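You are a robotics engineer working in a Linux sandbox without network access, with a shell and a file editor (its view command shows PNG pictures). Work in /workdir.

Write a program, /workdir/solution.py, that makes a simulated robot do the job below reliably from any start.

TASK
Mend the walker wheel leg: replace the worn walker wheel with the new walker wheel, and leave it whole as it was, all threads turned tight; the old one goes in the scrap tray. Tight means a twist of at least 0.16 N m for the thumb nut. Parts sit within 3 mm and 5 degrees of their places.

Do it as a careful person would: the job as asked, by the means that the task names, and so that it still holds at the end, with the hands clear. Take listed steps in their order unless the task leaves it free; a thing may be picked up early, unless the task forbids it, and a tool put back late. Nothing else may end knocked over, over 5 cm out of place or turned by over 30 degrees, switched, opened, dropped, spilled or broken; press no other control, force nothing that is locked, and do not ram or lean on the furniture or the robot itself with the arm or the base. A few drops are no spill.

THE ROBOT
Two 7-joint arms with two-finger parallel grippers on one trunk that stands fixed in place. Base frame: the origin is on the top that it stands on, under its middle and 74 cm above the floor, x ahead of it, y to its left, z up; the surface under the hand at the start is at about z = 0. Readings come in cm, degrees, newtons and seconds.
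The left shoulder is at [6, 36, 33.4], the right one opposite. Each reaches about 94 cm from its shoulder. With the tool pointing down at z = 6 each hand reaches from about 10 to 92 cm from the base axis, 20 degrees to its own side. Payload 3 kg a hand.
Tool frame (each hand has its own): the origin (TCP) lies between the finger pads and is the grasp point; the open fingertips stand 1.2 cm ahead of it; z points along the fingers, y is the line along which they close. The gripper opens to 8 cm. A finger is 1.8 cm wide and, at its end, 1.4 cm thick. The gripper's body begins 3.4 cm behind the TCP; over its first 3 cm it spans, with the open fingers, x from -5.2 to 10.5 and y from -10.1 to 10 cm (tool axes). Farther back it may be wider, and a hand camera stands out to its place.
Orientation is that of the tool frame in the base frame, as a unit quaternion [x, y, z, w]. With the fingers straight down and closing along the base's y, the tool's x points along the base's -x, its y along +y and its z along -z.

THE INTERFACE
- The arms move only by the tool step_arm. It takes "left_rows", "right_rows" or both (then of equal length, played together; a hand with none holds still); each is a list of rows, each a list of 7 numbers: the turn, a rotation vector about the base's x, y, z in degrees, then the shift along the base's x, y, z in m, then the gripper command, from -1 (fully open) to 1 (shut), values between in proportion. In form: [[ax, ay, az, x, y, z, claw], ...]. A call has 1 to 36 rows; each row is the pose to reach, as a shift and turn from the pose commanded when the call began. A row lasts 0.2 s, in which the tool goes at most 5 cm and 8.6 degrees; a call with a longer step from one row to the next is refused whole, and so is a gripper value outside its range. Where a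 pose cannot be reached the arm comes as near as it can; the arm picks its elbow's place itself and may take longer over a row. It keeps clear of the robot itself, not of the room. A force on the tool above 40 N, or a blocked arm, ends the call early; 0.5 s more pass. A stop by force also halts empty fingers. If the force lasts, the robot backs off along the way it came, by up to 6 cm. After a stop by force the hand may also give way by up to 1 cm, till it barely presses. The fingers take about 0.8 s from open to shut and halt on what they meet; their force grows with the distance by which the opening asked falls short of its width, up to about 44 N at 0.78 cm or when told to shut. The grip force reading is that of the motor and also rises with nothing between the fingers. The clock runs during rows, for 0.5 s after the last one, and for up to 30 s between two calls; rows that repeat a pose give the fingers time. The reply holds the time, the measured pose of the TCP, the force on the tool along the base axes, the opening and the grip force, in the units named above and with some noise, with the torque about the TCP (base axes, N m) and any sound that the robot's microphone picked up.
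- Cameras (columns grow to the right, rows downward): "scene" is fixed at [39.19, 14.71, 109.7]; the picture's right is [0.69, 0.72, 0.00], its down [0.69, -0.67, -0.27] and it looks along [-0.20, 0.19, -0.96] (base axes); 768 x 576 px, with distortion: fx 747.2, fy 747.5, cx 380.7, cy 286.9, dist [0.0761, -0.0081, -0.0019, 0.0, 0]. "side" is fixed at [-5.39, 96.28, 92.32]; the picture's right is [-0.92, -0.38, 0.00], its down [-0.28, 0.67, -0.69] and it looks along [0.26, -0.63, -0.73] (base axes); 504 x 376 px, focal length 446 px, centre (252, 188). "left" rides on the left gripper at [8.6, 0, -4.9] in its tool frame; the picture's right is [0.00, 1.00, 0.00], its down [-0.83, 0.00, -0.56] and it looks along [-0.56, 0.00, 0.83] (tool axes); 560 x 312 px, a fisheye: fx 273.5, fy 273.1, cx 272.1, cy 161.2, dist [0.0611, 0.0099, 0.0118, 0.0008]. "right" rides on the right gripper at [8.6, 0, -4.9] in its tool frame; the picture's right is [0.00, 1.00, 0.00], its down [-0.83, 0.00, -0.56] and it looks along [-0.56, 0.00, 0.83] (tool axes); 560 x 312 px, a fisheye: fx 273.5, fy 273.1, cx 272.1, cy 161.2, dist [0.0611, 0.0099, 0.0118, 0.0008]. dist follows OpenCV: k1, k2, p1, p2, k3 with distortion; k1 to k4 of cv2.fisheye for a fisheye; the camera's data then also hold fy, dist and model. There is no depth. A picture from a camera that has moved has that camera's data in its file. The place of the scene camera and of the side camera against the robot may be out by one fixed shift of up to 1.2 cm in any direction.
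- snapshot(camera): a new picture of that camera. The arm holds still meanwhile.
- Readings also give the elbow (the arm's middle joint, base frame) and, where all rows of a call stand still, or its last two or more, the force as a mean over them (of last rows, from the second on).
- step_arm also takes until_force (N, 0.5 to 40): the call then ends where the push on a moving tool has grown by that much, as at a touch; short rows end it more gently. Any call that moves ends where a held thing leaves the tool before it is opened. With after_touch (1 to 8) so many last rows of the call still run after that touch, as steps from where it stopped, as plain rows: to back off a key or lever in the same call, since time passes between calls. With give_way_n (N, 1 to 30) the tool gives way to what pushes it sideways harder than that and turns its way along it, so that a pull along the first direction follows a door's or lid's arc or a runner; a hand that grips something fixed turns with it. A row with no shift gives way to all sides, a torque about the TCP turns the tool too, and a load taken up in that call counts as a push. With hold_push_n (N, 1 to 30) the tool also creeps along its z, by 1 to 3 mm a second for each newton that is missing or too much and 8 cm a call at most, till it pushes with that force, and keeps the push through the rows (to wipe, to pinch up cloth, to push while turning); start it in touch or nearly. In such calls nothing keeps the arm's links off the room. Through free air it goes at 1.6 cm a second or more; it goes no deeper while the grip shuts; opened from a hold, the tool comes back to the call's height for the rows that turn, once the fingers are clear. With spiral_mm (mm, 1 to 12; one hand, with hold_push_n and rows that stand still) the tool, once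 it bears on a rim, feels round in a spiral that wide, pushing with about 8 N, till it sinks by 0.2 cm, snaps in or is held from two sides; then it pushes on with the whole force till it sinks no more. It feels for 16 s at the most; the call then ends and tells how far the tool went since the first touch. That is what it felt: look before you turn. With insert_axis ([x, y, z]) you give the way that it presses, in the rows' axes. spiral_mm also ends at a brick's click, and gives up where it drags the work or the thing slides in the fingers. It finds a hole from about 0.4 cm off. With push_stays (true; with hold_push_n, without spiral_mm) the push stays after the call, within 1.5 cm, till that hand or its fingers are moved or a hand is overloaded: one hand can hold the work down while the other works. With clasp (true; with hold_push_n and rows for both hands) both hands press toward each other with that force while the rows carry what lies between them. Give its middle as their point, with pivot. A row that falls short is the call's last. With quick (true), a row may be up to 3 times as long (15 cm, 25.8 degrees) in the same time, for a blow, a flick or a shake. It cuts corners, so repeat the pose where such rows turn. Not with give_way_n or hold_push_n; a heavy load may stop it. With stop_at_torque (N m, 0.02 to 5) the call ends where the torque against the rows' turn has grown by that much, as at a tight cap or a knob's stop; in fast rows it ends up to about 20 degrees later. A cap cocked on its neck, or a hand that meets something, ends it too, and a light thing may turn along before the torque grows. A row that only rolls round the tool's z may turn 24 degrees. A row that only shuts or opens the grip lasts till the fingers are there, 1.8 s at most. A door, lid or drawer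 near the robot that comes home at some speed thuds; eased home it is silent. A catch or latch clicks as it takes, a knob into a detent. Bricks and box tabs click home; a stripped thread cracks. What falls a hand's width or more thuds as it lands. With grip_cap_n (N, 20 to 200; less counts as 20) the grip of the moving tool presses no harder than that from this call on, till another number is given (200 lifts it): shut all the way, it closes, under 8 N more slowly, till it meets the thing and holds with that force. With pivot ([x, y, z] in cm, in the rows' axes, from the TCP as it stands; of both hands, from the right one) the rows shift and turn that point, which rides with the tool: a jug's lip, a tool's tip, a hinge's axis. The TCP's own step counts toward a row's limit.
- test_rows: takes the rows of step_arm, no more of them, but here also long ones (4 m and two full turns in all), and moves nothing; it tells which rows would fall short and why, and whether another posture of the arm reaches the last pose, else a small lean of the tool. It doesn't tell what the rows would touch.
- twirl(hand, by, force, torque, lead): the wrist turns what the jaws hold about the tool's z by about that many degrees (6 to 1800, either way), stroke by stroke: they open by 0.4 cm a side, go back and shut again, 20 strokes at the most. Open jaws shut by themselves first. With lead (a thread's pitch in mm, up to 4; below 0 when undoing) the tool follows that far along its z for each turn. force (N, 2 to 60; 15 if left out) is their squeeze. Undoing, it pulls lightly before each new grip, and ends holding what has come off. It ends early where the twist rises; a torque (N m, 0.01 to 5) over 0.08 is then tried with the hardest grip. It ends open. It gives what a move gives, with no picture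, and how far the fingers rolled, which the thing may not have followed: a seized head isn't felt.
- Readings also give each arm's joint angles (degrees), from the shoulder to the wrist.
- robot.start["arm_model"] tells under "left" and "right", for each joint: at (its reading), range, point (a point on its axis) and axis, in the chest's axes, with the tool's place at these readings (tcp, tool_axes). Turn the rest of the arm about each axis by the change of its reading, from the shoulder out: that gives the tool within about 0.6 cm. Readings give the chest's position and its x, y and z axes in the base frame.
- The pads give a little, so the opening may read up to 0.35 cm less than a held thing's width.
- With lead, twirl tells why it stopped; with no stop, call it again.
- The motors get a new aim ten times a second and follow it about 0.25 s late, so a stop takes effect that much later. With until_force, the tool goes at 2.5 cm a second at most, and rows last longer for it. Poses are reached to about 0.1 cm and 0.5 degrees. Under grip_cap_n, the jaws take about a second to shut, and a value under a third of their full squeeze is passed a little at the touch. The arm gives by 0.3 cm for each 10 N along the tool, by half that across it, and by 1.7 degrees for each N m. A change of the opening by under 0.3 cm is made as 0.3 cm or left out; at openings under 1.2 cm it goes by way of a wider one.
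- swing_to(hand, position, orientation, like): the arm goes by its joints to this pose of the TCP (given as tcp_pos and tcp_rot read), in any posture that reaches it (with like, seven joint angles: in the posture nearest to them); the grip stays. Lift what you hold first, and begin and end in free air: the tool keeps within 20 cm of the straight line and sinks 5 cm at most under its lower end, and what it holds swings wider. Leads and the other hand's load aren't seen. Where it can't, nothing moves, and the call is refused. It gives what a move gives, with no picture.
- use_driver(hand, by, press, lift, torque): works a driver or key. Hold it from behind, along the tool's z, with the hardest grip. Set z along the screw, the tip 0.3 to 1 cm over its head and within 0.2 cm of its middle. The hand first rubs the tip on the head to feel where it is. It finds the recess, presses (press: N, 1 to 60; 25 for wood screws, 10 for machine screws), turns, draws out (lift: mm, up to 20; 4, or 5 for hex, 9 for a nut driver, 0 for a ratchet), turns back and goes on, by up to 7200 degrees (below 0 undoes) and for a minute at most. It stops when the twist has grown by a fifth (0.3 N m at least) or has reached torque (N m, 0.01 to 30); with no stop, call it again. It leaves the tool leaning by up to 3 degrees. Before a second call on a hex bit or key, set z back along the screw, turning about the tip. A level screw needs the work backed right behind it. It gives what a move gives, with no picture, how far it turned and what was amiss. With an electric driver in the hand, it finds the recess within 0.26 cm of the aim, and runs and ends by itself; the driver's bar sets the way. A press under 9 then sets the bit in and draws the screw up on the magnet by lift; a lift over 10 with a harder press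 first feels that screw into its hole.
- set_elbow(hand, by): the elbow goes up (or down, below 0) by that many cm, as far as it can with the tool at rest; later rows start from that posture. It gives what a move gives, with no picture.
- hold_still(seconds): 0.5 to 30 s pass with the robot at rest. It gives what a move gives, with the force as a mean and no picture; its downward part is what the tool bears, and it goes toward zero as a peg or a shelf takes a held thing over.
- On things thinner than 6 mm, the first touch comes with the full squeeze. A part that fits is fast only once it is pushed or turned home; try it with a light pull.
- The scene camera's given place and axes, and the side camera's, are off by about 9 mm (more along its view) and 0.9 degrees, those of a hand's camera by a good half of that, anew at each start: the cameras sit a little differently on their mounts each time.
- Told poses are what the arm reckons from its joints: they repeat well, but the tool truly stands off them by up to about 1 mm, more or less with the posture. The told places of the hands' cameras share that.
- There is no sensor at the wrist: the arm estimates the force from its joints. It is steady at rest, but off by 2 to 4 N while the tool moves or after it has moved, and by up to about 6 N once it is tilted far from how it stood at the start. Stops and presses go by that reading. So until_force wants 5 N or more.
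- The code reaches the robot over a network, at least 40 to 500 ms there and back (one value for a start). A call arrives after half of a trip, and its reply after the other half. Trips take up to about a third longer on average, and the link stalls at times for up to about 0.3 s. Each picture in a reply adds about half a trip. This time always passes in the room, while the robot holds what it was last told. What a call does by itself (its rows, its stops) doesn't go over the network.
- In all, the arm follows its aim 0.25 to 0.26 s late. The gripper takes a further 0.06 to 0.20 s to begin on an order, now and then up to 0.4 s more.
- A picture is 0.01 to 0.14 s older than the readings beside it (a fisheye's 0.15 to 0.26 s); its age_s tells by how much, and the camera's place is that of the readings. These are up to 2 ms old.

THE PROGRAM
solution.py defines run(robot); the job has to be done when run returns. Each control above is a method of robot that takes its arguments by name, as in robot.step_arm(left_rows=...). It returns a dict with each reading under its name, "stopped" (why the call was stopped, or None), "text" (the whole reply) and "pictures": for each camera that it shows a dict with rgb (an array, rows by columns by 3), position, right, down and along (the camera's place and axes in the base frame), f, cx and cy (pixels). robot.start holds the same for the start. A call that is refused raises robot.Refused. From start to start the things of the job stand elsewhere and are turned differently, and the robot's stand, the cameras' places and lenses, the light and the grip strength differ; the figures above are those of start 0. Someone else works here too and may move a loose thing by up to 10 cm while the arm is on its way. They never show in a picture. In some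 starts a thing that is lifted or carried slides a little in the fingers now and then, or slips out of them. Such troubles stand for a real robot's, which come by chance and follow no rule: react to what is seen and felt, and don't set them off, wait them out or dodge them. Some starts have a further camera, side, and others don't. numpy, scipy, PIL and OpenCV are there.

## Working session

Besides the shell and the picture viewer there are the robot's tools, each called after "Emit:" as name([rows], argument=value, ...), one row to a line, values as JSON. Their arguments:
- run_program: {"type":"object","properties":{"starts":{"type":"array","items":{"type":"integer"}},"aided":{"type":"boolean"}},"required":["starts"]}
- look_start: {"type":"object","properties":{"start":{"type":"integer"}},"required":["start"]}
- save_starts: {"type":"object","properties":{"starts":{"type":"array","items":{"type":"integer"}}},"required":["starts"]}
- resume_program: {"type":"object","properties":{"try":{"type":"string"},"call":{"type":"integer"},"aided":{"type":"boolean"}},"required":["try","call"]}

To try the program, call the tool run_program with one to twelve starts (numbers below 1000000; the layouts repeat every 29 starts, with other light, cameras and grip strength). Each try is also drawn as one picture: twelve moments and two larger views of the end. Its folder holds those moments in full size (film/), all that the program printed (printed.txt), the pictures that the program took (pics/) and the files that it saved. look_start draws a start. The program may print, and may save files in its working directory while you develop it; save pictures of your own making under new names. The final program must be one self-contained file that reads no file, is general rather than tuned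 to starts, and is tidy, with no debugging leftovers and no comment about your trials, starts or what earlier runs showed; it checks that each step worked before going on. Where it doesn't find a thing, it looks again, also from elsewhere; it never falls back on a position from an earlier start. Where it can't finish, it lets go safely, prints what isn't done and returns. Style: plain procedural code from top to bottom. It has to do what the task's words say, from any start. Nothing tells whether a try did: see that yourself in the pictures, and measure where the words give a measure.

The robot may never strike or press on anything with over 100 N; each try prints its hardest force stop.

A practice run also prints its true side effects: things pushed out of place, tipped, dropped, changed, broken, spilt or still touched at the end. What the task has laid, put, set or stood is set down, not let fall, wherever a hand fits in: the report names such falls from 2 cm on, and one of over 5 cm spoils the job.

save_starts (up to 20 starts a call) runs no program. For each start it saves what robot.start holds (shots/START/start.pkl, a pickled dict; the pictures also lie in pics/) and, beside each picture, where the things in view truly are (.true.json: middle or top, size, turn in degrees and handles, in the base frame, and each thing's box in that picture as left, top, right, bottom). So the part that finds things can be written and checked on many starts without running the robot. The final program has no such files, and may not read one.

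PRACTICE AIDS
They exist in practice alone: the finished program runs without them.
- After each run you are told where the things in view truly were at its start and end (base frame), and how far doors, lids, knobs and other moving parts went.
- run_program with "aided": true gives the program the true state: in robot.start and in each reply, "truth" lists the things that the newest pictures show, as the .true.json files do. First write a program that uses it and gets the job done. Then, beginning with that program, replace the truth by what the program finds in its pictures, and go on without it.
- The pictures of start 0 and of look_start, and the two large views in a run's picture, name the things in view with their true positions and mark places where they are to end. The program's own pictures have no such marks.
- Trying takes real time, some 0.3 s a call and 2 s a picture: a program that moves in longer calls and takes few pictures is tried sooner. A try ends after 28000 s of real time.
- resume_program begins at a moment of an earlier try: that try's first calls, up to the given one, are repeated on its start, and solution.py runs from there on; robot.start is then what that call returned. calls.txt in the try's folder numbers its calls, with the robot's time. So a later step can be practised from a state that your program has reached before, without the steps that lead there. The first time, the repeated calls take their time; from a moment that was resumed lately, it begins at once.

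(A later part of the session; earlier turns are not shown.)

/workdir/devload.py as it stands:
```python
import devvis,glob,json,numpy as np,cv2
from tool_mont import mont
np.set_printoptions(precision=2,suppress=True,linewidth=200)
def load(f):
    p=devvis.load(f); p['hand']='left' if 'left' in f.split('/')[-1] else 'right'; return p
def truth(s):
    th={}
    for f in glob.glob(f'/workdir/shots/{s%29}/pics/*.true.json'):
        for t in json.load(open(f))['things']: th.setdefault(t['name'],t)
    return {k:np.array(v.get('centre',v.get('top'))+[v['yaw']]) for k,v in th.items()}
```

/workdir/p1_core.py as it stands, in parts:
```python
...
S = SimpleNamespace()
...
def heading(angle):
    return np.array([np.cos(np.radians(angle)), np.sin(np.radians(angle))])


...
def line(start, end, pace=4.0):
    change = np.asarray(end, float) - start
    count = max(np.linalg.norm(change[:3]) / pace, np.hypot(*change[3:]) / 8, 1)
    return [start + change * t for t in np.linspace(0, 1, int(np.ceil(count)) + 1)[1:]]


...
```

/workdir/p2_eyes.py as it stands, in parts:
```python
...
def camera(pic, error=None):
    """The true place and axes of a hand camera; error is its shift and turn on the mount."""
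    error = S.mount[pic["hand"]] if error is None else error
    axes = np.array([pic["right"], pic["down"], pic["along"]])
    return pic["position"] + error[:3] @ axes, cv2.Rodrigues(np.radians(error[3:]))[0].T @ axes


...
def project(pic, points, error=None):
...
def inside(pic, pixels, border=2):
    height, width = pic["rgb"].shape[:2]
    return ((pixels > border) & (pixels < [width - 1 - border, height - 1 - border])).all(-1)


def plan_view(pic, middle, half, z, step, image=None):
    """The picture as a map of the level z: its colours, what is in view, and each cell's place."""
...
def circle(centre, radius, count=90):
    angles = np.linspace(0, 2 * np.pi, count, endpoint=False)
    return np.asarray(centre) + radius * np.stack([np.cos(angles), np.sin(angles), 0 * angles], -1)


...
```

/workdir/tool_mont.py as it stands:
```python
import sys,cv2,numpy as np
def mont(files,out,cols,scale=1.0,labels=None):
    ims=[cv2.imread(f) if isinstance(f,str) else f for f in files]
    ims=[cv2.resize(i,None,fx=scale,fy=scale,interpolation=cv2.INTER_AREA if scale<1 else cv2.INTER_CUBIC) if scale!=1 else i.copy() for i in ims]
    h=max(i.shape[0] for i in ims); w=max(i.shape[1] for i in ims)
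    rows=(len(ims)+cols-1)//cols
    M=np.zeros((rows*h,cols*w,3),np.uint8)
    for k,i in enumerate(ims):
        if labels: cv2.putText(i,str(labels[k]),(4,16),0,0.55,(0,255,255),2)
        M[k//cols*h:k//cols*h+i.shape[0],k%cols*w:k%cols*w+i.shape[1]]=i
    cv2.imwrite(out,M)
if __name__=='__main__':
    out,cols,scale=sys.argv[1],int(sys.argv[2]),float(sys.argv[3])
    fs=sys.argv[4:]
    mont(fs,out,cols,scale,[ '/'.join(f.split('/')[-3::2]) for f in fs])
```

```bash
cd /workdir; ls runs; ls runs/013_start29/ runs/013_start29/pics; python3 tool_mont.py v/m1.png 3 1 $(for d in runs/013_start29 runs/013_start32 runs/013_start35 runs/013_start38 runs/013_start41 runs/013_start44; do ls $d/pics/*right.png | sed -n 2,3p; done)
```

```text
003_start3
004_start1
005_start1
006_start1
007_start1
008_start1
009_start1
010_start1
011_start1
012_start1
013_start29
013_start32
013_start35
013_start38
013_start41
013_start44
013_start47
013_start50
013_start53
013_start56
runs/013_start29/:
calls.txt
film
film.png
pics
printed.txt
solution.py

runs/013_start29/pics:
000_left.json
000_left.png
000_right.json
000_right.png
000_scene.json
000_scene.png
000_side.json
000_side.png
003_right.json
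003_right.png
006_right.json
006_right.png
009_right.json
009_right.png
011_right.json
011_right.png
014_right.json
014_right.png
017_right.json
017_right.png
019_right.json
019_right.png
028_right.json
028_right.png
030_right.json
030_right.png
```

View /workdir/v/m1.png

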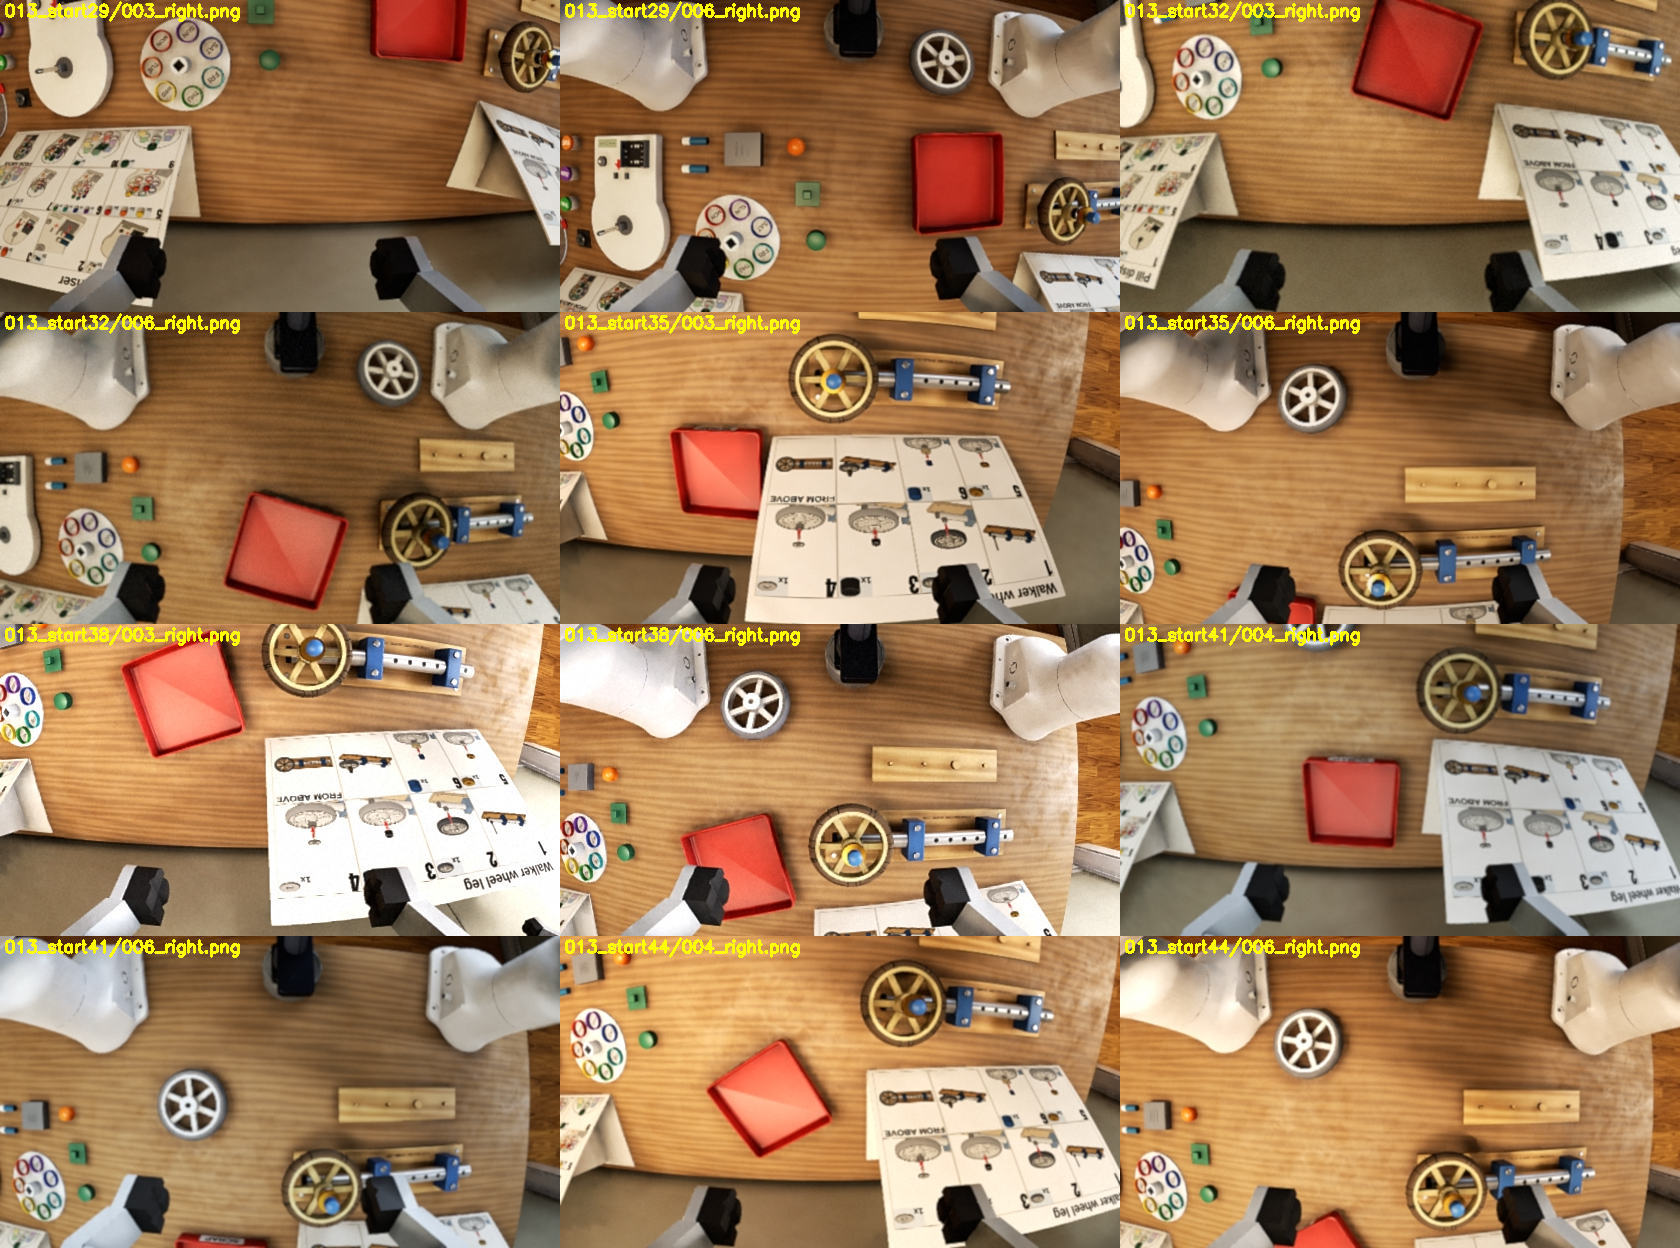

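View /workdir/start0/pics/000_scene.png

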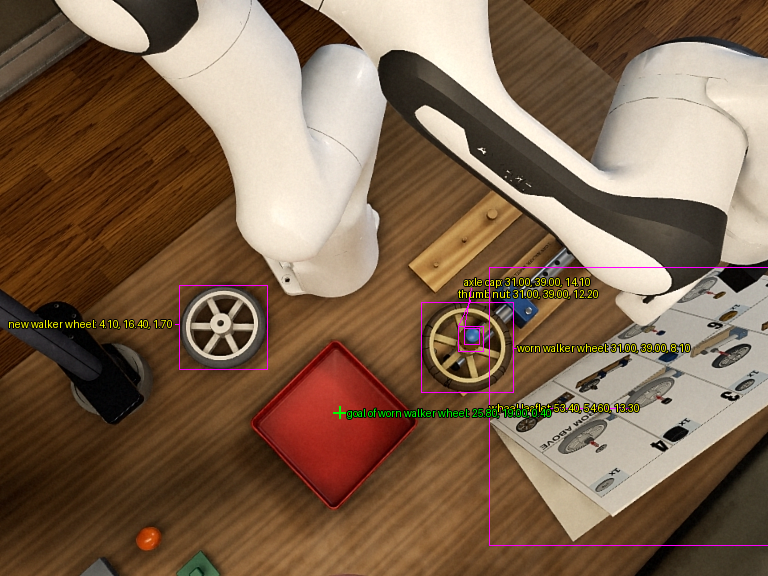

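```bash
cd /workdir; cat > t6.py <<'E'
from devload import *
names=set()
for s in range(29):
    T=truth(s); names|=set(T)
    f=lambda n:(' '.join('%6.1f'%v for v in T[n][[0,1,3]]) if n in T else '     -      -      -')
    print('%2d'%s,'ax',f('worn walker wheel'),'| new',f('new walker wheel'),'| tray',f('scrap tray'),'| leaf',f('wheel leaflet'))
print(names)
E
python3 t6.py; cat shots/5/pics/000_scene.true.json | python3 -c "
import json,sys
d=json.load(sys.stdin)
for t in d['things']: print({k:v for k,v in t.items() if k!='box'})
print([k for k in d if k!='things'])"
```

```text
 0 ax   31.0   39.0  -90.0 | new    4.1   16.4  166.0 | tray      -      -      - | leaf   53.4   54.6  -99.0
 1 ax   36.0    4.0  -90.0 | new   23.4  -24.7  158.0 | tray      -      -      - | leaf   58.1   14.7  -84.0
 2 ax   36.0   14.0  -90.0 | new   24.0    8.3 -161.0 | tray   38.3  -12.6 -109.0 | leaf   56.3   25.7  -96.0
 3 ax   31.0   19.0  -90.0 | new    3.6   17.5  146.0 | tray   35.1   -1.8 -107.0 | leaf   53.5   33.1  -93.0
 4 ax   36.0   14.0  -90.0 | new   16.3   -5.3  -31.0 | tray   37.8   -2.9  102.0 | leaf   59.6   24.7  -90.0
 5 ax   36.0    4.0  -90.0 | new   20.4  -20.2 -116.0 | tray   45.2  -15.3  -65.0 | leaf   57.8   21.7  -80.0
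 6 ax   36.0   -6.0  -90.0 | new    8.2  -18.1  -55.0 | tray   52.4  -27.3  -94.0 | leaf   55.4    4.5  -89.0
 7 ax   36.0    4.0  -90.0 | new   15.7  -10.7 -174.0 | tray      -      -      - | leaf   61.3   26.4  -91.0
 8 ax   36.0    9.0  -90.0 | new   12.0  -13.6   27.0 | tray   35.7  -11.2  -94.0 | leaf   58.0   26.6  -97.0
 9 ax   31.0   -1.0  -90.0 | new    8.1  -17.4 -132.0 | tray      -      -      - | leaf   52.8   14.7  -85.0
10 ax   36.0    4.0  -90.0 | new   18.9   -8.2  137.0 | tray   46.3  -19.8  -73.0 | leaf   56.8   13.8  -89.0
11 ax   36.0    4.0  -90.0 | new   24.9  -15.5   23.0 | tray   51.7  -19.2 -110.0 | leaf   59.2   15.1  -94.0
12 ax   36.0    4.0  -90.0 | new   23.2  -17.4 -172.0 | tray   56.4  -13.3  -93.0 | leaf   55.7   21.7  -94.0
13 ax   36.0    4.0  -90.0 | new   22.7   -5.5  -28.0 | tray   51.5  -20.1 -127.0 | leaf   58.7   21.1  -87.0
14 ax   36.0    9.0  -90.0 | new    9.5  -16.2   15.0 | tray   36.9  -13.2  -58.0 | leaf   61.0   18.6  -90.0
15 ax   36.0    4.0  -90.0 | new   12.3  -18.9  -41.0 | tray   53.5  -17.5  -60.0 | leaf   56.7   21.3  -87.0
16 ax   36.0   -1.0  -90.0 | new   18.3  -17.3  110.0 | tray   40.2  -27.0  -79.0 | leaf   56.1   17.9  -82.0
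17 ax   36.0   -6.0  -90.0 | new   12.9  -13.1  164.0 | tray   35.4  -21.9  -75.0 | leaf   55.6   11.7  -93.0
18 ax   36.0   14.0  -90.0 | new   22.5  -18.0 -148.0 | tray   45.5   -7.8  -61.0 | leaf   60.5   30.2  -86.0
19 ax   36.0   -6.0  -90.0 | new   20.9  -25.8   86.0 | tray   49.0  -29.1 -116.0 | leaf   54.7    5.4  -90.0
20 ax   36.0    4.0  -90.0 | new   18.3  -14.4  -38.0 | tray   51.9  -19.2  -89.0 | leaf   59.6   17.3  -85.0
21 ax   31.0    9.0  -90.0 | new   17.2    2.3  -35.0 | tray   36.4  -17.6  -98.0 | leaf   50.6   27.7  -92.0
22 ax   31.0   14.0  -90.0 | new   16.8    7.4   91.0 | tray      -      -      - | leaf   53.0   34.7  -95.0
23 ax   36.0   -1.0  -90.0 | new   11.1  -21.2 -156.0 | tray   32.7  -16.6 -101.0 | leaf   55.4   13.4  -89.0
24 ax   36.0    4.0  -90.0 | new    5.9  -18.8   86.0 | tray   40.6  -22.2 -105.0 | leaf   57.7   18.2  -95.0
25 ax   36.0   14.0  -90.0 | new   15.5   -8.1 -127.0 | tray   39.9  -12.7 -119.0 | leaf   58.2   23.9  -92.0
26 ax   36.0    4.0  -90.0 | new   19.5  -14.9  172.0 | tray      -      -      - | leaf   61.9   14.5  -90.0
27 ax   36.0    4.0  -90.0 | new   15.5   -9.0 -154.0 | tray   52.6  -12.1 -105.0 | leaf   54.9   26.6  -91.0
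28 ax   36.0    4.0  -90.0 | new   17.8   -5.8   72.0 | tray   39.5  -14.7 -116.0 | leaf   57.5   26.0 -101.0
{'thumb nut', 'spacer bush', 'peg board', 'window lid', 'axle cap', 'new walker wheel', 'alarm lens', 'scrap', 'worn walker wheel', 'scrap tray', 'axle washer', 'tablet stand', 'cup wheel', 'knurled knob', 'wheel leaflet'}
{'name': 'new walker wheel', 'centre': [20.4, -20.2, 1.7], 'size': [12.5, 12.2, 3.4], 'yaw': -116.0, 'tilt': 0, 'foot_top_z': [0.0, 3.4]}
{'name': 'spacer bush', 'centre': [36.0, 4.0, 10.5], 'size': [2.0, 2.0, 1.4], 'yaw': -90.0, 'tilt': 0, 'foot_top_z': [9.8, 11.2]}
{'name': 'axle washer', 'centre': [36.0, 4.0, 11.3], 'size': [2.8, 2.8, 0.2], 'yaw': -90.0, 'tilt': 0, 'foot_top_z': [11.2, 11.5]}
{'name': 'thumb nut', 'centre': [36.0, 4.0, 12.2], 'size': [3.1, 2.9, 1.4], 'yaw': -90.0, 'tilt': 0, 'foot_top_z': [11.5, 12.9]}
{'name': 'axle cap', 'centre': [36.0, 4.0, 14.1], 'size': [1.8, 1.8, 1.8], 'yaw': -90.0, 'tilt': 0, 'foot_top_z': [13.2, 15.0]}
{'name': 'worn walker wheel', 'centre': [36.0, 4.0, 8.1], 'size': [12.5, 12.2, 3.4], 'yaw': -90.0, 'tilt': 0, 'foot_top_z': [6.4, 9.8]}
{'name': 'scrap', 'top': [45.2, -15.3, 0.4], 'size': [16.4, 16.4], 'yaw': -65.0}
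{'name': 'wheel leaflet', 'centre': [57.8, 21.7, 13.3], 'size': [42.0, 19.3, 26.5], 'yaw': -80.0, 'tilt': 0, 'foot_top_z': [0.0, 26.5]}
{'name': 'knurled knob', 'centre': [41.0, -41.0, 1.0], 'size': [3.4, 3.4, 2.0], 'yaw': -90.0, 'tilt': 0, 'foot_top_z': [0.0, 2.0]}
{'name': 'scrap tray', 'centre': [45.2, -15.3, 1.8], 'size': [17.0, 17.0, 3.5], 'yaw': -65.0, 'tilt': 0, 'foot_top_z': [0.0, 3.5]}
{'name': 'window lid', 'centre': [33.0, -42.5, 1.2], 'size': [4.2, 4.2, 2.3], 'yaw': -90.0, 'tilt': 0, 'foot_top_z': [0.0, 2.3]}
['time_s']
```

```bash
cd /workdir; python3 - <<'E'
import pickle,numpy as np
np.set_printoptions(precision=2,suppress=True,linewidth=200)
d=pickle.load(open('shots/5/start.pkl','rb'))
print(d.keys())
for k,v in d['arm_model']['right'].items(): print(k,np.array(v).tolist())
E
cat runs/013_start29/calls.txt | head -8
```

```text
dict_keys(['stopped', 'text', 'clock', 'left_tcp_pos', 'left_tcp_rot', 'left_contact_force', 'left_wrist_torque', 'left_gripper_width', 'left_grip_force', 'left_joint angles', 'left_elbow', 'right_tcp_pos', 'right_tcp_rot', 'right_contact_force', 'right_wrist_torque', 'right_gripper_width', 'right_grip_force', 'right_joint angles', 'right_elbow', 'chest position', 'chest axes', 'pictures', 'arm_model'])
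at [2.18, -20.79, 4.28, 133.55, 1.67, 67.2, 5.57]
range [[-164.0, 164.0], [-99.0, 99.0], [-164.0, 164.0], [6.0, 174.0], [-164.0, 164.0], [-33.0, 179.0], [-209.0, 119.0]]
point [[6.0, -36.0, 0.0], [6.0, -36.0, 0.0], [-5.21, -36.43, 29.55], [2.45, -35.52, 32.47], [40.84, -31.56, 25.19], [40.84, -31.56, 25.19], [49.6, -30.7, 14.49]]
axis [[0.0, 0.0, 1.0], [-0.038, 0.9993, 0.0], [-0.3548, -0.0135, 0.9349], [-0.1076, 0.9938, -0.0265], [0.9176, 0.089, -0.3875], [-0.0964, 0.9953, 0.0003], [0.0001, 0.0003, -1.0]]
slides [False, False, False, False, False, False, False]
tcp [49.6, -30.7, 4.49]
tool_axes [[-1.0, 0.0007, -0.0001], [0.0007, 1.0, 0.0003], [0.0001, 0.0003, -1.0]]
1 3.4 s step_arm
2 5.0 s step_arm
3 5.5 s snapshot
4 7.5 s step_arm
5 8.0 s snapshot
6 12.1 s step_arm
7 12.6 s snapshot
8 16.7 s step_arm
```

```bash
cd /workdir; ls runs/013_start35/film; python3 tool_mont.py v/m1.png 3 0.8 runs/013_start35/pics/000_side.png runs/013_start38/pics/000_side.png runs/013_start41/pics/000_side.png $(ls runs/013_start35/film/* | sed -n '6p;8p;10p;12p;13p;14p') 2>&1 | tail -1; python3 -c "
import cv2,glob
for f in sorted(glob.glob('/workdir/runs/013_start35/film/*'))[:2]: print(f,cv2.imread(f).shape)"
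```

```text
00_0s.png
01_6s.png
02_6s.png
03_12s.png
04_19s.png
05_19s.png
06_25s.png
07_25s.png
08_30s.png
09_36s.png
10_36s.png
11_36s.png
/workdir/runs/013_start35/film/00_0s.png (400, 640, 3)
/workdir/runs/013_start35/film/01_6s.png (400, 640, 3)
```

View /workdir/v/m1.png

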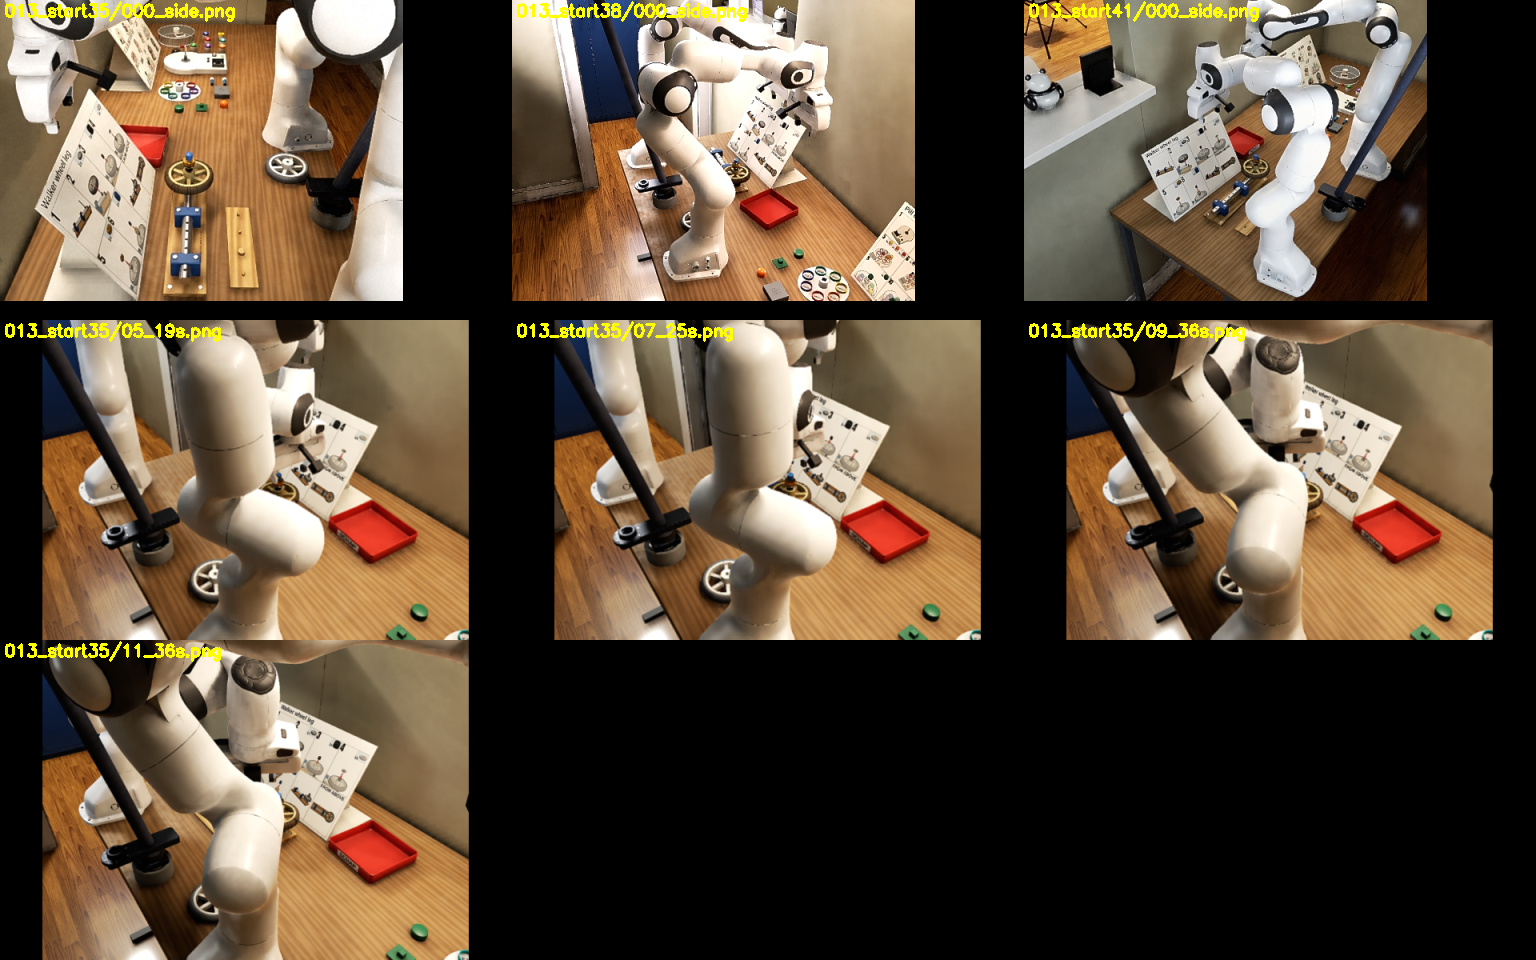

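```bash
cd /workdir; cat > t7.py <<'E'
from devload import *
exec(open('p1_core.py').read()); RIM_OUT,RIM_IN=5.16,4.6
exec(open('p2_eyes.py').read())
import pickle
C=pickle.load(open('C13.pkl','rb'))
def tint(rgb):
    l=np.log(rgb.astype(np.float32)+8); return np.stack([l[...,0]-l[...,1],l[...,2]-l[...,1],l[...,1]],-1)
def samp(pics,pts):
    o=[]
    for p in pics:
        px=project(p,pts); ok=inside(p,px); u=px[ok].astype(int); o.append(tint(p['rgb'])[u[:,1],u[:,0]])
    return np.concatenate(o)
ims=[]
for d in sorted(glob.glob('runs/013_*')):
    s=int(d.split('start')[1]); T=truth(s); ax=T['axle cap']
    pics=[load(f) for f in sorted(glob.glob(d+'/pics/*right.png'))][1:3]
    S.mount={'right':C[s]}
    wood=np.median(tint(pics[1]['rgb']).reshape(-1,3),0)
    tr=T.get('scrap tray',T.get('scrap'))
    lf=T['wheel leaflet']; a=lf[3]; e1=np.r_[heading(a),0]; e2=np.r_[heading(a+90),0]
    g=np.random.rand(300,2)
    face=np.r_[lf[:2],0]+(g[:,:1]-.5)*40*e1+(1-g[:,1:])*-9.65*e2+g[:,1:]*[0,0,26.5]
    q=lambda v:' '.join('%5.2f'%x for x in np.median(v,0))
    print(s,'wood',q(wood[None]),'| tray',q(samp(pics,circle([*tr[:2],.4],5))-wood),'| leaf',q(samp(pics[:1],face)-wood) if s!=29 else '','| clamp',q(samp(pics,circle([ax[0],ax[1]+9.5,6.5],.6))-wood),'| rimW',q(samp(pics,circle([*ax[:2],8.65],4.9))-wood),'| rimN',q(samp(pics,circle([*T['new walker wheel'][:2],2.25],4.9))-wood))
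    if s in(35,41,32):
        v,seen,g=plan_view(pics[1],[20,5],35,0,.1); im=v.astype(np.uint8)[:,:,::-1].copy()
        for k in range(0,701,50):
            cv2.line(im,(k,0),(k,700),(0,255,0) if k%100==50 else (0,100,0),1); cv2.line(im,(0,k),(700,k),(0,255,0) if k%100==0 else (0,100,0),1)
        ims.append(im)
mont(ims,'v/m1.png',3)
E
python3 t7.py
```

```text
29 wood  0.37 -0.44  4.61 | tray  0.94  0.15 -0.63 | leaf  | clamp -0.59  0.72 -0.08 | rimW -0.16 -0.02  0.07 | rimN -0.28  0.33  0.27
32 wood  0.31 -0.47  4.65 | tray  0.71  0.20 -0.36 | leaf -0.28  0.40  0.64 | clamp -0.68  0.77 -0.01 | rimW -0.18  0.04  0.52 | rimN -0.26  0.36  0.67
35 wood  0.32 -0.48  4.74 | tray  0.36  0.24  0.00 | leaf -0.23  0.37  0.59 | clamp -0.65  0.81 -0.26 | rimW -0.20  0.15  0.64 | rimN -0.27  0.41  0.71
38 wood  0.26 -0.36  5.03 | tray  0.38  0.16 -0.15 | leaf -0.25  0.33  0.53 | clamp -0.58  0.73 -0.16 | rimW -0.15  0.09  0.31 | rimN -0.22  0.32  0.30
41 wood  0.21 -0.35  4.85 | tray  0.49  0.21 -0.20 | leaf -0.22  0.35  0.43 | clamp -0.44  0.62 -0.69 | rimW -0.16  0.09  0.44 | rimN -0.23  0.36  0.59
44 wood  0.29 -0.48  4.98 | tray  0.26  0.22  0.03 | leaf -0.21  0.37  0.45 | clamp -0.67  0.80 -0.46 | rimW -0.17  0.12  0.43 | rimN -0.26  0.41  0.54
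47 wood  0.30 -0.44  4.91 | tray  0.15  0.25  0.21 | leaf -0.24  0.35  0.50 | clamp -0.68  0.79 -0.15 | rimW -0.18  0.07  0.46 | rimN -0.30  0.43  0.66
50 wood  0.28 -0.41  4.86 | tray  0.22  0.19  0.16 | leaf -0.26  0.39  0.45 | clamp -0.80  0.86 -0.52 | rimW -0.15  0.03  0.40 | rimN -0.23  0.34  0.50
53 wood  0.31 -0.45  4.80 | tray  0.16  0.26  0.19 | leaf -0.24  0.35  0.37 | clamp -0.68  0.83 -0.77 | rimW -0.18  0.08  0.49 | rimN -0.27  0.37  0.72
56 wood  0.25 -0.45  5.18 | tray  0.28  0.20 -0.14 | leaf -0.25  0.45  0.39 | clamp -0.45  0.63 -0.82 | rimW -0.25  0.15  0.39 | rimN -0.25  0.44  0.39
```

View /workdir/v/m1.png

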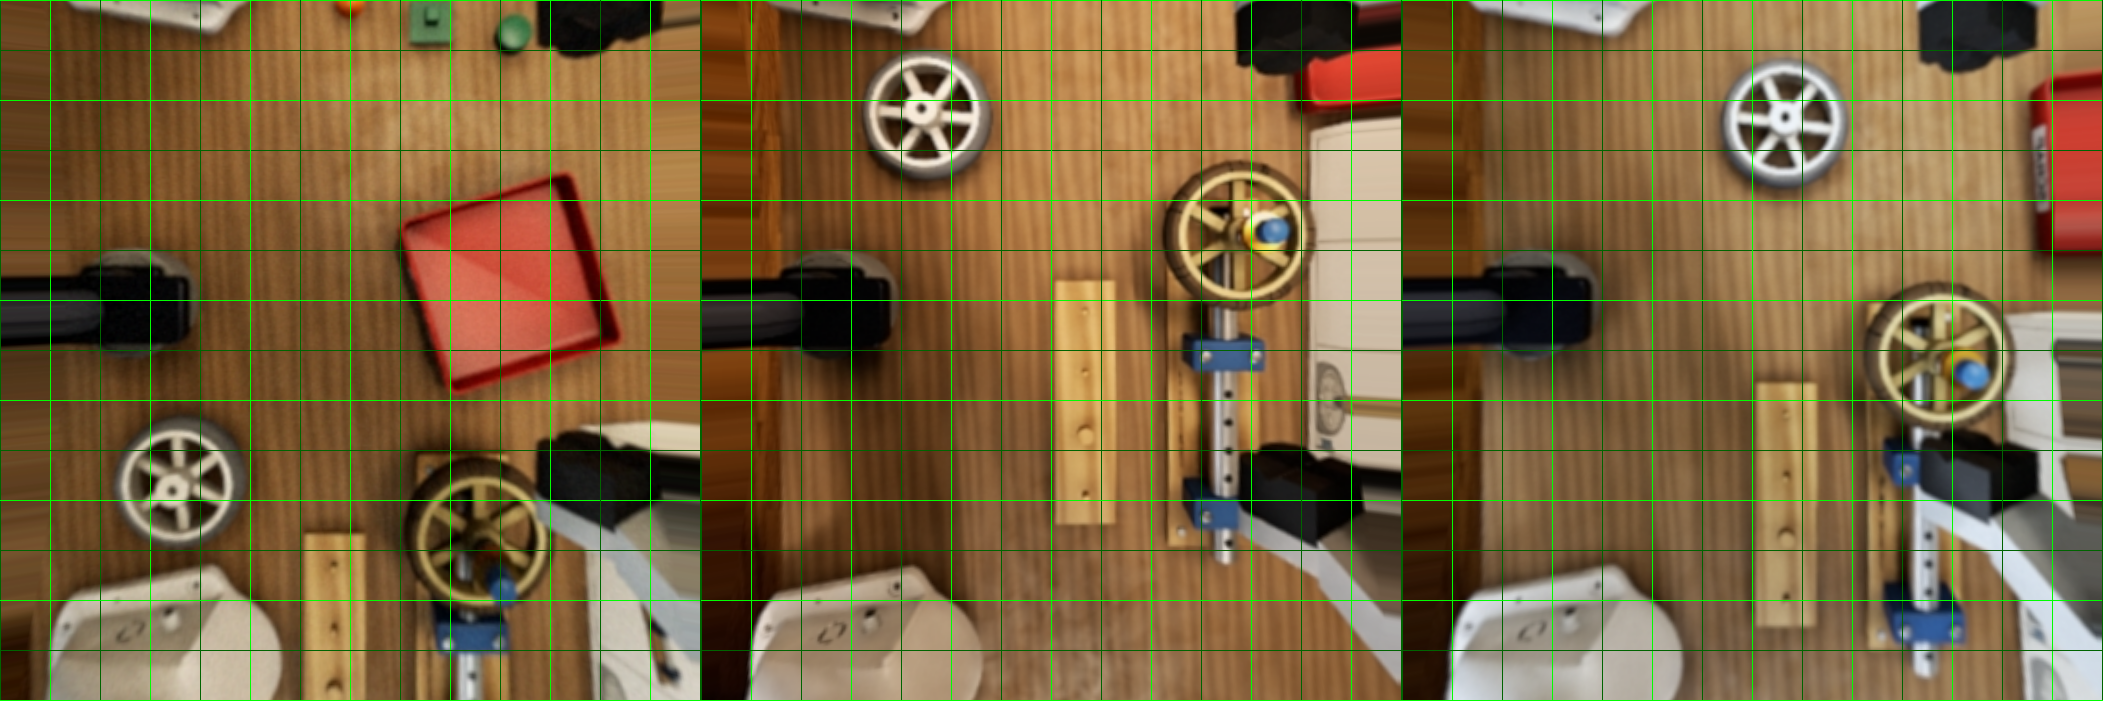

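```bash
cd /workdir; cat > p3_shapes.py <<'E'

# ---------------------------------------------------------------- seeing by colour

def tints(pic):
    """How much more red, blue and light each pixel has than the wood of the table."""
    red, green, blue = np.log(pic["rgb"].astype(np.float32) + 8).transpose(2, 0, 1)
    red, blue = red - green, blue - green
    wood = (red > 0.08) & (blue < -0.15) & (red + blue < 0.1)
    return [layer - np.median(layer[wood] if wood.any() else layer) for layer in (red, blue, green)]


def ramp(value, low, high):
    return np.clip((value - low) / (high - low), 0, 1)


def colour(pic, name):
    """How well each pixel fits the named colour, from 0 to 1."""
    red, blue, light = tints(pic)
    if name == "red":
        return ramp(red + blue, 0.15, 0.35) * ramp(red, 0, 0.1)
    if name == "blue":
        return ramp(blue - red, 0.75, 1.05)
    if name == "white":
        return ramp(blue - red, 0.3, 0.5) * ramp(light, -0.3, 0)
    return ramp(np.hypot(red, blue), 0.3, 0.18) * ramp(light, -1.3, -0.9)


def lattice(*ticks):
    return np.stack(np.meshgrid(*ticks, indexing="ij"), -1).reshape(-1, len(ticks))


def placed(points, places):
    """The points of a thing that stands at each of the places (x, y, yaw)."""
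    x, y, yaw = np.moveaxis(np.asarray(places, float), -1, 0)[..., None]
    cos, sin = heading(yaw)
    px, py, pz = np.asarray(points, float).T
    return np.stack([x + cos * px - sin * py, y + sin * px + cos * py, pz + 0 * x], -1)


def sample(pic, image, points):
    """The image at these points of the room, and whether they are in view."""
    pixels = project(pic, points)
    seen = inside(pic, pixels)
    u, v = np.moveaxis(np.rint(pixels).astype(int) * seen[..., None], -1, 0)
    return image[v, u] * seen, seen


def match(pics, name, inner, outer, places, steps):
    """The place at which a shape has the named colour at its inner points and not at its outer ones."""
    images = [cv2.GaussianBlur(colour(pic, name), (0, 0), 1.5) for pic in pics]

    def mean(points, places):
        values, seen = zip(*[sample(pic, image, placed(points, places)) for pic, image in zip(pics, images)])
        return np.sum(values, (0, 2)) / np.maximum(np.sum(seen, (0, 2)), 0.7 * len(points))

    for shrink in (0.5, 0.25, 0.12, 0.06, 0):
        scores = mean(inner, places) - mean(outer, places)
        best = places[scores > scores.max() - 0.002].mean(0) if shrink < 0.2 else places[scores.argmax()]
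        places = best + lattice(*[np.arange(-2, 3)] * 3) * steps * shrink
    return scores.max(), best


def spot_tray(pics, middle, half):
    edge = lattice([-1, -0.5, 0, 0.5, 1], [-1, -0.5, 0, 0.5, 1])
    edge = edge[abs(edge).max(1) == 1]
    inner, outer = (np.vstack([np.c_[edge * size, np.full(16, z)] for z in (0, TRAY_TOP)])
                    for size in (TRAY_HALF - 0.7, TRAY_HALF + 1))
    ticks = np.arange(-half, half + 1, 2.5)
    places = lattice(middle[0] + ticks, middle[1] + ticks, np.arange(0, 90, 15))
    return match(pics, "red", inner, outer, places, [2.5, 2.5, 15])


def spot_jig(pics, axle):
    """The way the leg points from the axle, by its two blue clamps."""
    inner, outer = lattice([9.5, 22.5], [-2, 0, 2], [CLAMP_TOP]), lattice([9.5, 22.5], [-6, 6], [CLAMP_TOP])
    return match(pics, "blue", inner, outer, lattice([axle[0]], [axle[1]], np.arange(0, 360, 4)), [0, 0, 4])


def spot_leaflet(pics, jig):
    """The leaflet that stands beside the jig; its own x points away from its printed face."""
    depth, width, top = LEAFLET
    face = lattice([0.03, 0.2, 0.5, 0.9], np.linspace(1 - width, width - 1, 7))
    inner = np.c_[depth * (face[:, 0] - 1), face[:, 1], top * face[:, 0]]
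    outer = np.vstack([lattice([-depth - 1.2], np.linspace(-width, width, 7), [0]),
                       lattice(np.linspace(-depth, 0, 4), [-width - 1.2, width + 1.2], [0])])
    near = lattice(np.arange(0, 33, 2), np.arange(-34, -14, 2), np.arange(-110, -69, 5))
    places = np.c_[placed(near, jig)[:, :2], jig[2] + near[:, 2]]
    return match(pics, "white", inner, outer, places, [2, 2, 5])
E
cat > p0_const.py <<'E'
RIM_OUT,RIM_IN=5.16,4.6
TRAY_HALF,TRAY_TOP=8.5,3.5
CLAMP_TOP=6.5
LEAFLET=(9.65,21,26.5)
E
cat > t8.py <<'E'
from devload import *
for f in('p1_core','p0_const','p2_eyes','p3_shapes'): exec(open(f+'.py').read())
import pickle,time
C=pickle.load(open('C13.pkl','rb')); ims=[]
for d in sorted(glob.glob('runs/013_*')):
    s=int(d.split('start')[1]); T=truth(s); ax=T['axle cap']
    pics=[load(f) for f in sorted(glob.glob(d+'/pics/*right.png'))][1:8]
    S.mount={'right':C[s]}
    tr=T.get('scrap tray',T.get('scrap')); lf=T['wheel leaflet']; t=time.time()
    a,p=spot_tray(pics[:2],ax,35); b,j=spot_jig(pics,ax); c,l=spot_leaflet(pics,j); c2,l2=spot_leaflet(pics[:2],j)
    print(s,'tray %.2f'%a,p[:2]-tr[:2],'%.0f'%((p[2]-tr[3]+45)%90-45),'jig %.2f %.1f'%(b,j[2]),'leaf %.2f'%c,l-[*lf[:2],lf[3]+90],'%.2f'%c2,l2-[*lf[:2],lf[3]+90],round(time.time()-t,1))
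    ims.append((colour(pics[1],'wood')*255).astype(np.uint8)[...,None].repeat(3,2))
mont(ims,'v/m1.png',4,.7)
E
python3 t8.py
```

```text
29 tray 0.77 [ 0.5  -0.23] -2 jig 0.84 91.2 leaf 0.60 [-0.2  -2.89 -0.61] 0.90 [ 0.81  0.36 -1.16] 0.4
32 tray 0.86 [-0.05  0.02] 1 jig 0.93 91.0 leaf 0.55 [ 0.76 12.69 -0.7 ] 0.65 [ 0.41  5.84 -0.7 ] 0.4
35 tray 0.59 [-0.2  -0.15] -2 jig 0.79 90.8 leaf 0.66 [ 0.11 -6.28  0.18] 0.64 [ 0.35 -4.4  -2.04] 0.4
38 tray 0.45 [-1.24  4.21] 0 jig 0.73 90.8 leaf 0.55 [ 0.22 -2.89  0.56] 0.64 [-0.07 -0.35 -0.04] 0.4
41 tray 0.67 [-0.07 -0.05] -1 jig 0.87 91.1 leaf 0.65 [ 0.06 -0.27  0.62] 0.65 [ 0.34  0.81 -1.02] 0.4
44 tray 0.75 [-0.15  0.1 ] 3 jig 0.87 91.1 leaf 0.67 [-0.06 -0.41  0.12] 0.64 [ 0.06 -0.65 -0.03] 0.4
47 tray 0.85 [ 0.07 -0.3 ] 0 jig 0.93 90.8 leaf 0.53 [-0.35 11.62 -1.69] 0.57 [-0.57 11.36 -0.74] 0.4
50 tray 0.76 [-0.18  0.03] 0 jig 0.91 91.5 leaf 0.60 [ 0.17  0.53 -0.07] 0.69 [0.14 0.28 0.33] 0.4
53 tray 0.66 [-0.08 -0.2 ] 1 jig 0.89 91.8 leaf 0.61 [-0.26 -0.57  0.56] 0.64 [-0.14  0.59  0.51] 0.4
56 tray 0.74 [-0.04  0.  ] 0 jig 0.82 91.2 leaf 0.65 [-0.09  0.19  0.61] 0.62 [ 0.04  0.57 -0.56] 0.4
```

View /workdir/v/m1.png

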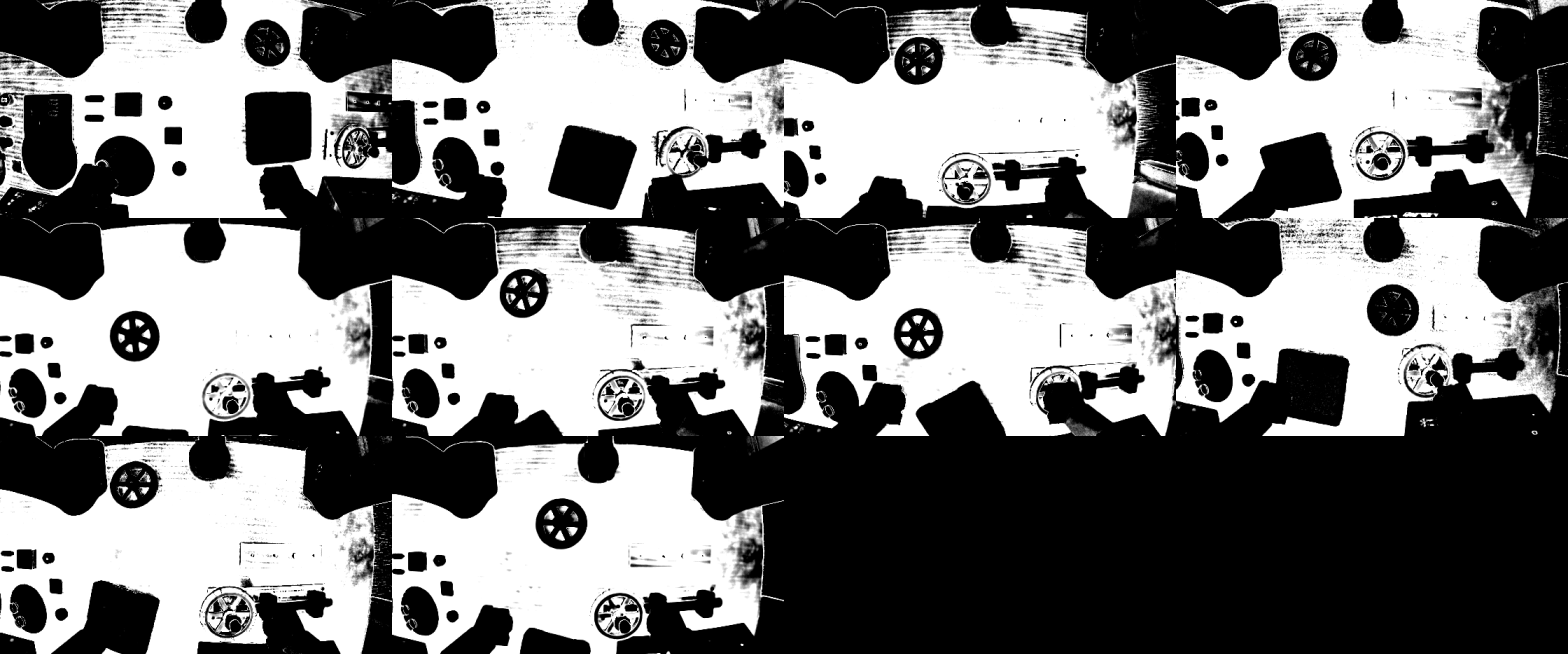

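```bash
cd /workdir; python3 - <<'E'
s=open('p3_shapes.py').read()
i=s.index('def sample(')
s=s[:i]+'''def match(pics, name, solids, places, steps):
    """The place at which convex solids best cover the named colour, and how well they fit it."""
    middle, step = places[:, :2].mean(0), 0.5
    maps = []
    for pic in pics:
        view, seen, grid = plan_view(pic, middle, 50, 0, step, colour(pic, name))
        maps.append((camera(pic)[0], (view - 0.4) * seen, seen.astype(np.float32), grid[0, 0]))

    def cover(place):
        gain = area = 0
        for eye, view, seen, corner in maps:
            for solid in solids:
                points = placed(solid, place)
                shadow = eye[:2] + (points - eye)[:, :2] * eye[2] / (eye[2] - points[:, 2:])
                mask = np.zeros(view.shape, np.uint8)
                cv2.fillConvexPoly(mask, cv2.convexHull(np.int32((shadow - corner) * 16 / step)), 1, shift=4)
                count = cv2.countNonZero(mask)
                gain, area = gain + cv2.mean(view, mask)[0] * count, area + cv2.mean(seen, mask)[0] * count
        return gain, gain / (0.6 * area + 20)

    for shrink in (0.6, 0.3, 0.15, 0.08, 0.04, 0):
        gains, fits = np.array([cover(place) for place in places]).T
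        best = places[gains.argmax()]
        places = np.unique(best + lattice(*[[-1, 0, 1]] * 3) * steps * shrink, axis=0)
    return fits[gains.argmax()], best


def spot_tray(pics, middle, half):
    box = lattice([-TRAY_HALF, TRAY_HALF], [-TRAY_HALF, TRAY_HALF], [0, TRAY_TOP])
    ticks = np.arange(-half, half + 1, 4)
    return match(pics, "red", [box], lattice(middle[0] + ticks, middle[1] + ticks, [0, 30, 60]), [4, 4, 25])


def spot_jig(pics, axle):
    """The axle's place and the way that the leg points from it, by the two blue clamps."""
    clamps = [lattice([x - 1.2, x + 1.2], [-3, 3], [2, CLAMP_TOP]) for x in CLAMPS]
    return match(pics, "blue", clamps, lattice([axle[0]], [axle[1]], np.arange(0, 360, 4)), [0, 0, 4])


def spot_leaflet(pics, jig):
    """The leaflet that stands beside the jig."""
    half_length, half_depth, top = LEAFLET
    ends = [-half_length, half_length]
    tent = np.vstack([lattice(ends, [-half_depth, half_depth], [0]), lattice(ends, [0], [top])])
    near = lattice(np.arange(0, 33, 3), np.arange(-32, -14, 2), np.arange(-15, 16, 5))
    return match(pics, "white", [tent], np.c_[placed(near, jig)[:, :2], jig[2] + near[:, 2]], [3, 3, 5])
'''
s=s.replace("return ramp(red + blue, 0.15, 0.35) * ramp(red, 0, 0.1)","return ramp(red + blue, 0.1, 0.3) * ramp(red, -0.12, -0.02)")
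open('p3_shapes.py','w').write(s)
E
cat > p0_const.py <<'E'
RIM_OUT,RIM_IN=5.16,4.6
TRAY_HALF,TRAY_TOP=8.5,3.5
CLAMPS,CLAMP_TOP=(9.5,22.5),6.5
LEAFLET=(21,9.65,26.5)
E
sed -i "s/b,j=spot_jig(pics,ax); c,l=spot_leaflet(pics,j); c2/b,j=spot_jig(pics[:2],ax); c2/; s/'leaf %.2f'%c,l-\[\*lf\[:2\],lf\[3\]+90\],/'leaf',/; s/lf\[3\]+90/lf[3]+180/; s/colour(pics\[1\],'wood')/colour(pics[0],'red')/" t8.py; python3 t8.py
```

```text
29 tray 0.94 [ 0.4  -0.04] -0 jig -0.15 87.2 leaf 0.65 [ 0.77  0.3  -0.61] 0.7
32 tray 0.94 [-0.14 -0.16] 0 jig 0.30 89.9 leaf 0.81 [ 3.32  0.19 10.63] 0.6
35 tray 0.59 [ 0.   -0.06] 1 jig 0.03 90.5 leaf 0.75 [ 4.97 -1.18  9.28] 0.6
38 tray 0.78 [-0.32  0.34] 1 jig 0.04 89.8 leaf 0.77 [2.97 0.64 7.86] 0.6
41 tray 0.88 [0.32 0.1 ] 0 jig 0.06 91.2 leaf 0.75 [3.   0.61 7.99] 0.4
44 tray 0.89 [-0.02 -0.14] 0 jig 0.11 91.4 leaf 0.67 [ 4.52  0.88 13.2 ] 0.4
47 tray 0.94 [-0.06 -0.16] -1 jig 0.27 90.2 leaf 0.70 [ 2.    4.89 -8.2 ] 0.4
50 tray 0.85 [-0.24  0.04] 0 jig 0.31 91.1 leaf 0.80 [ 3.08  3.79 11.27] 0.4
53 tray 0.66 [-0.2   0.12] 1 jig 0.18 91.2 leaf 0.65 [3.84 0.05 7.34] 0.4
56 tray 0.90 [-0.04  0.22] 0 jig 0.07 91.2 leaf 0.79 [ 2.45  7.54 12.24] 0.4
```

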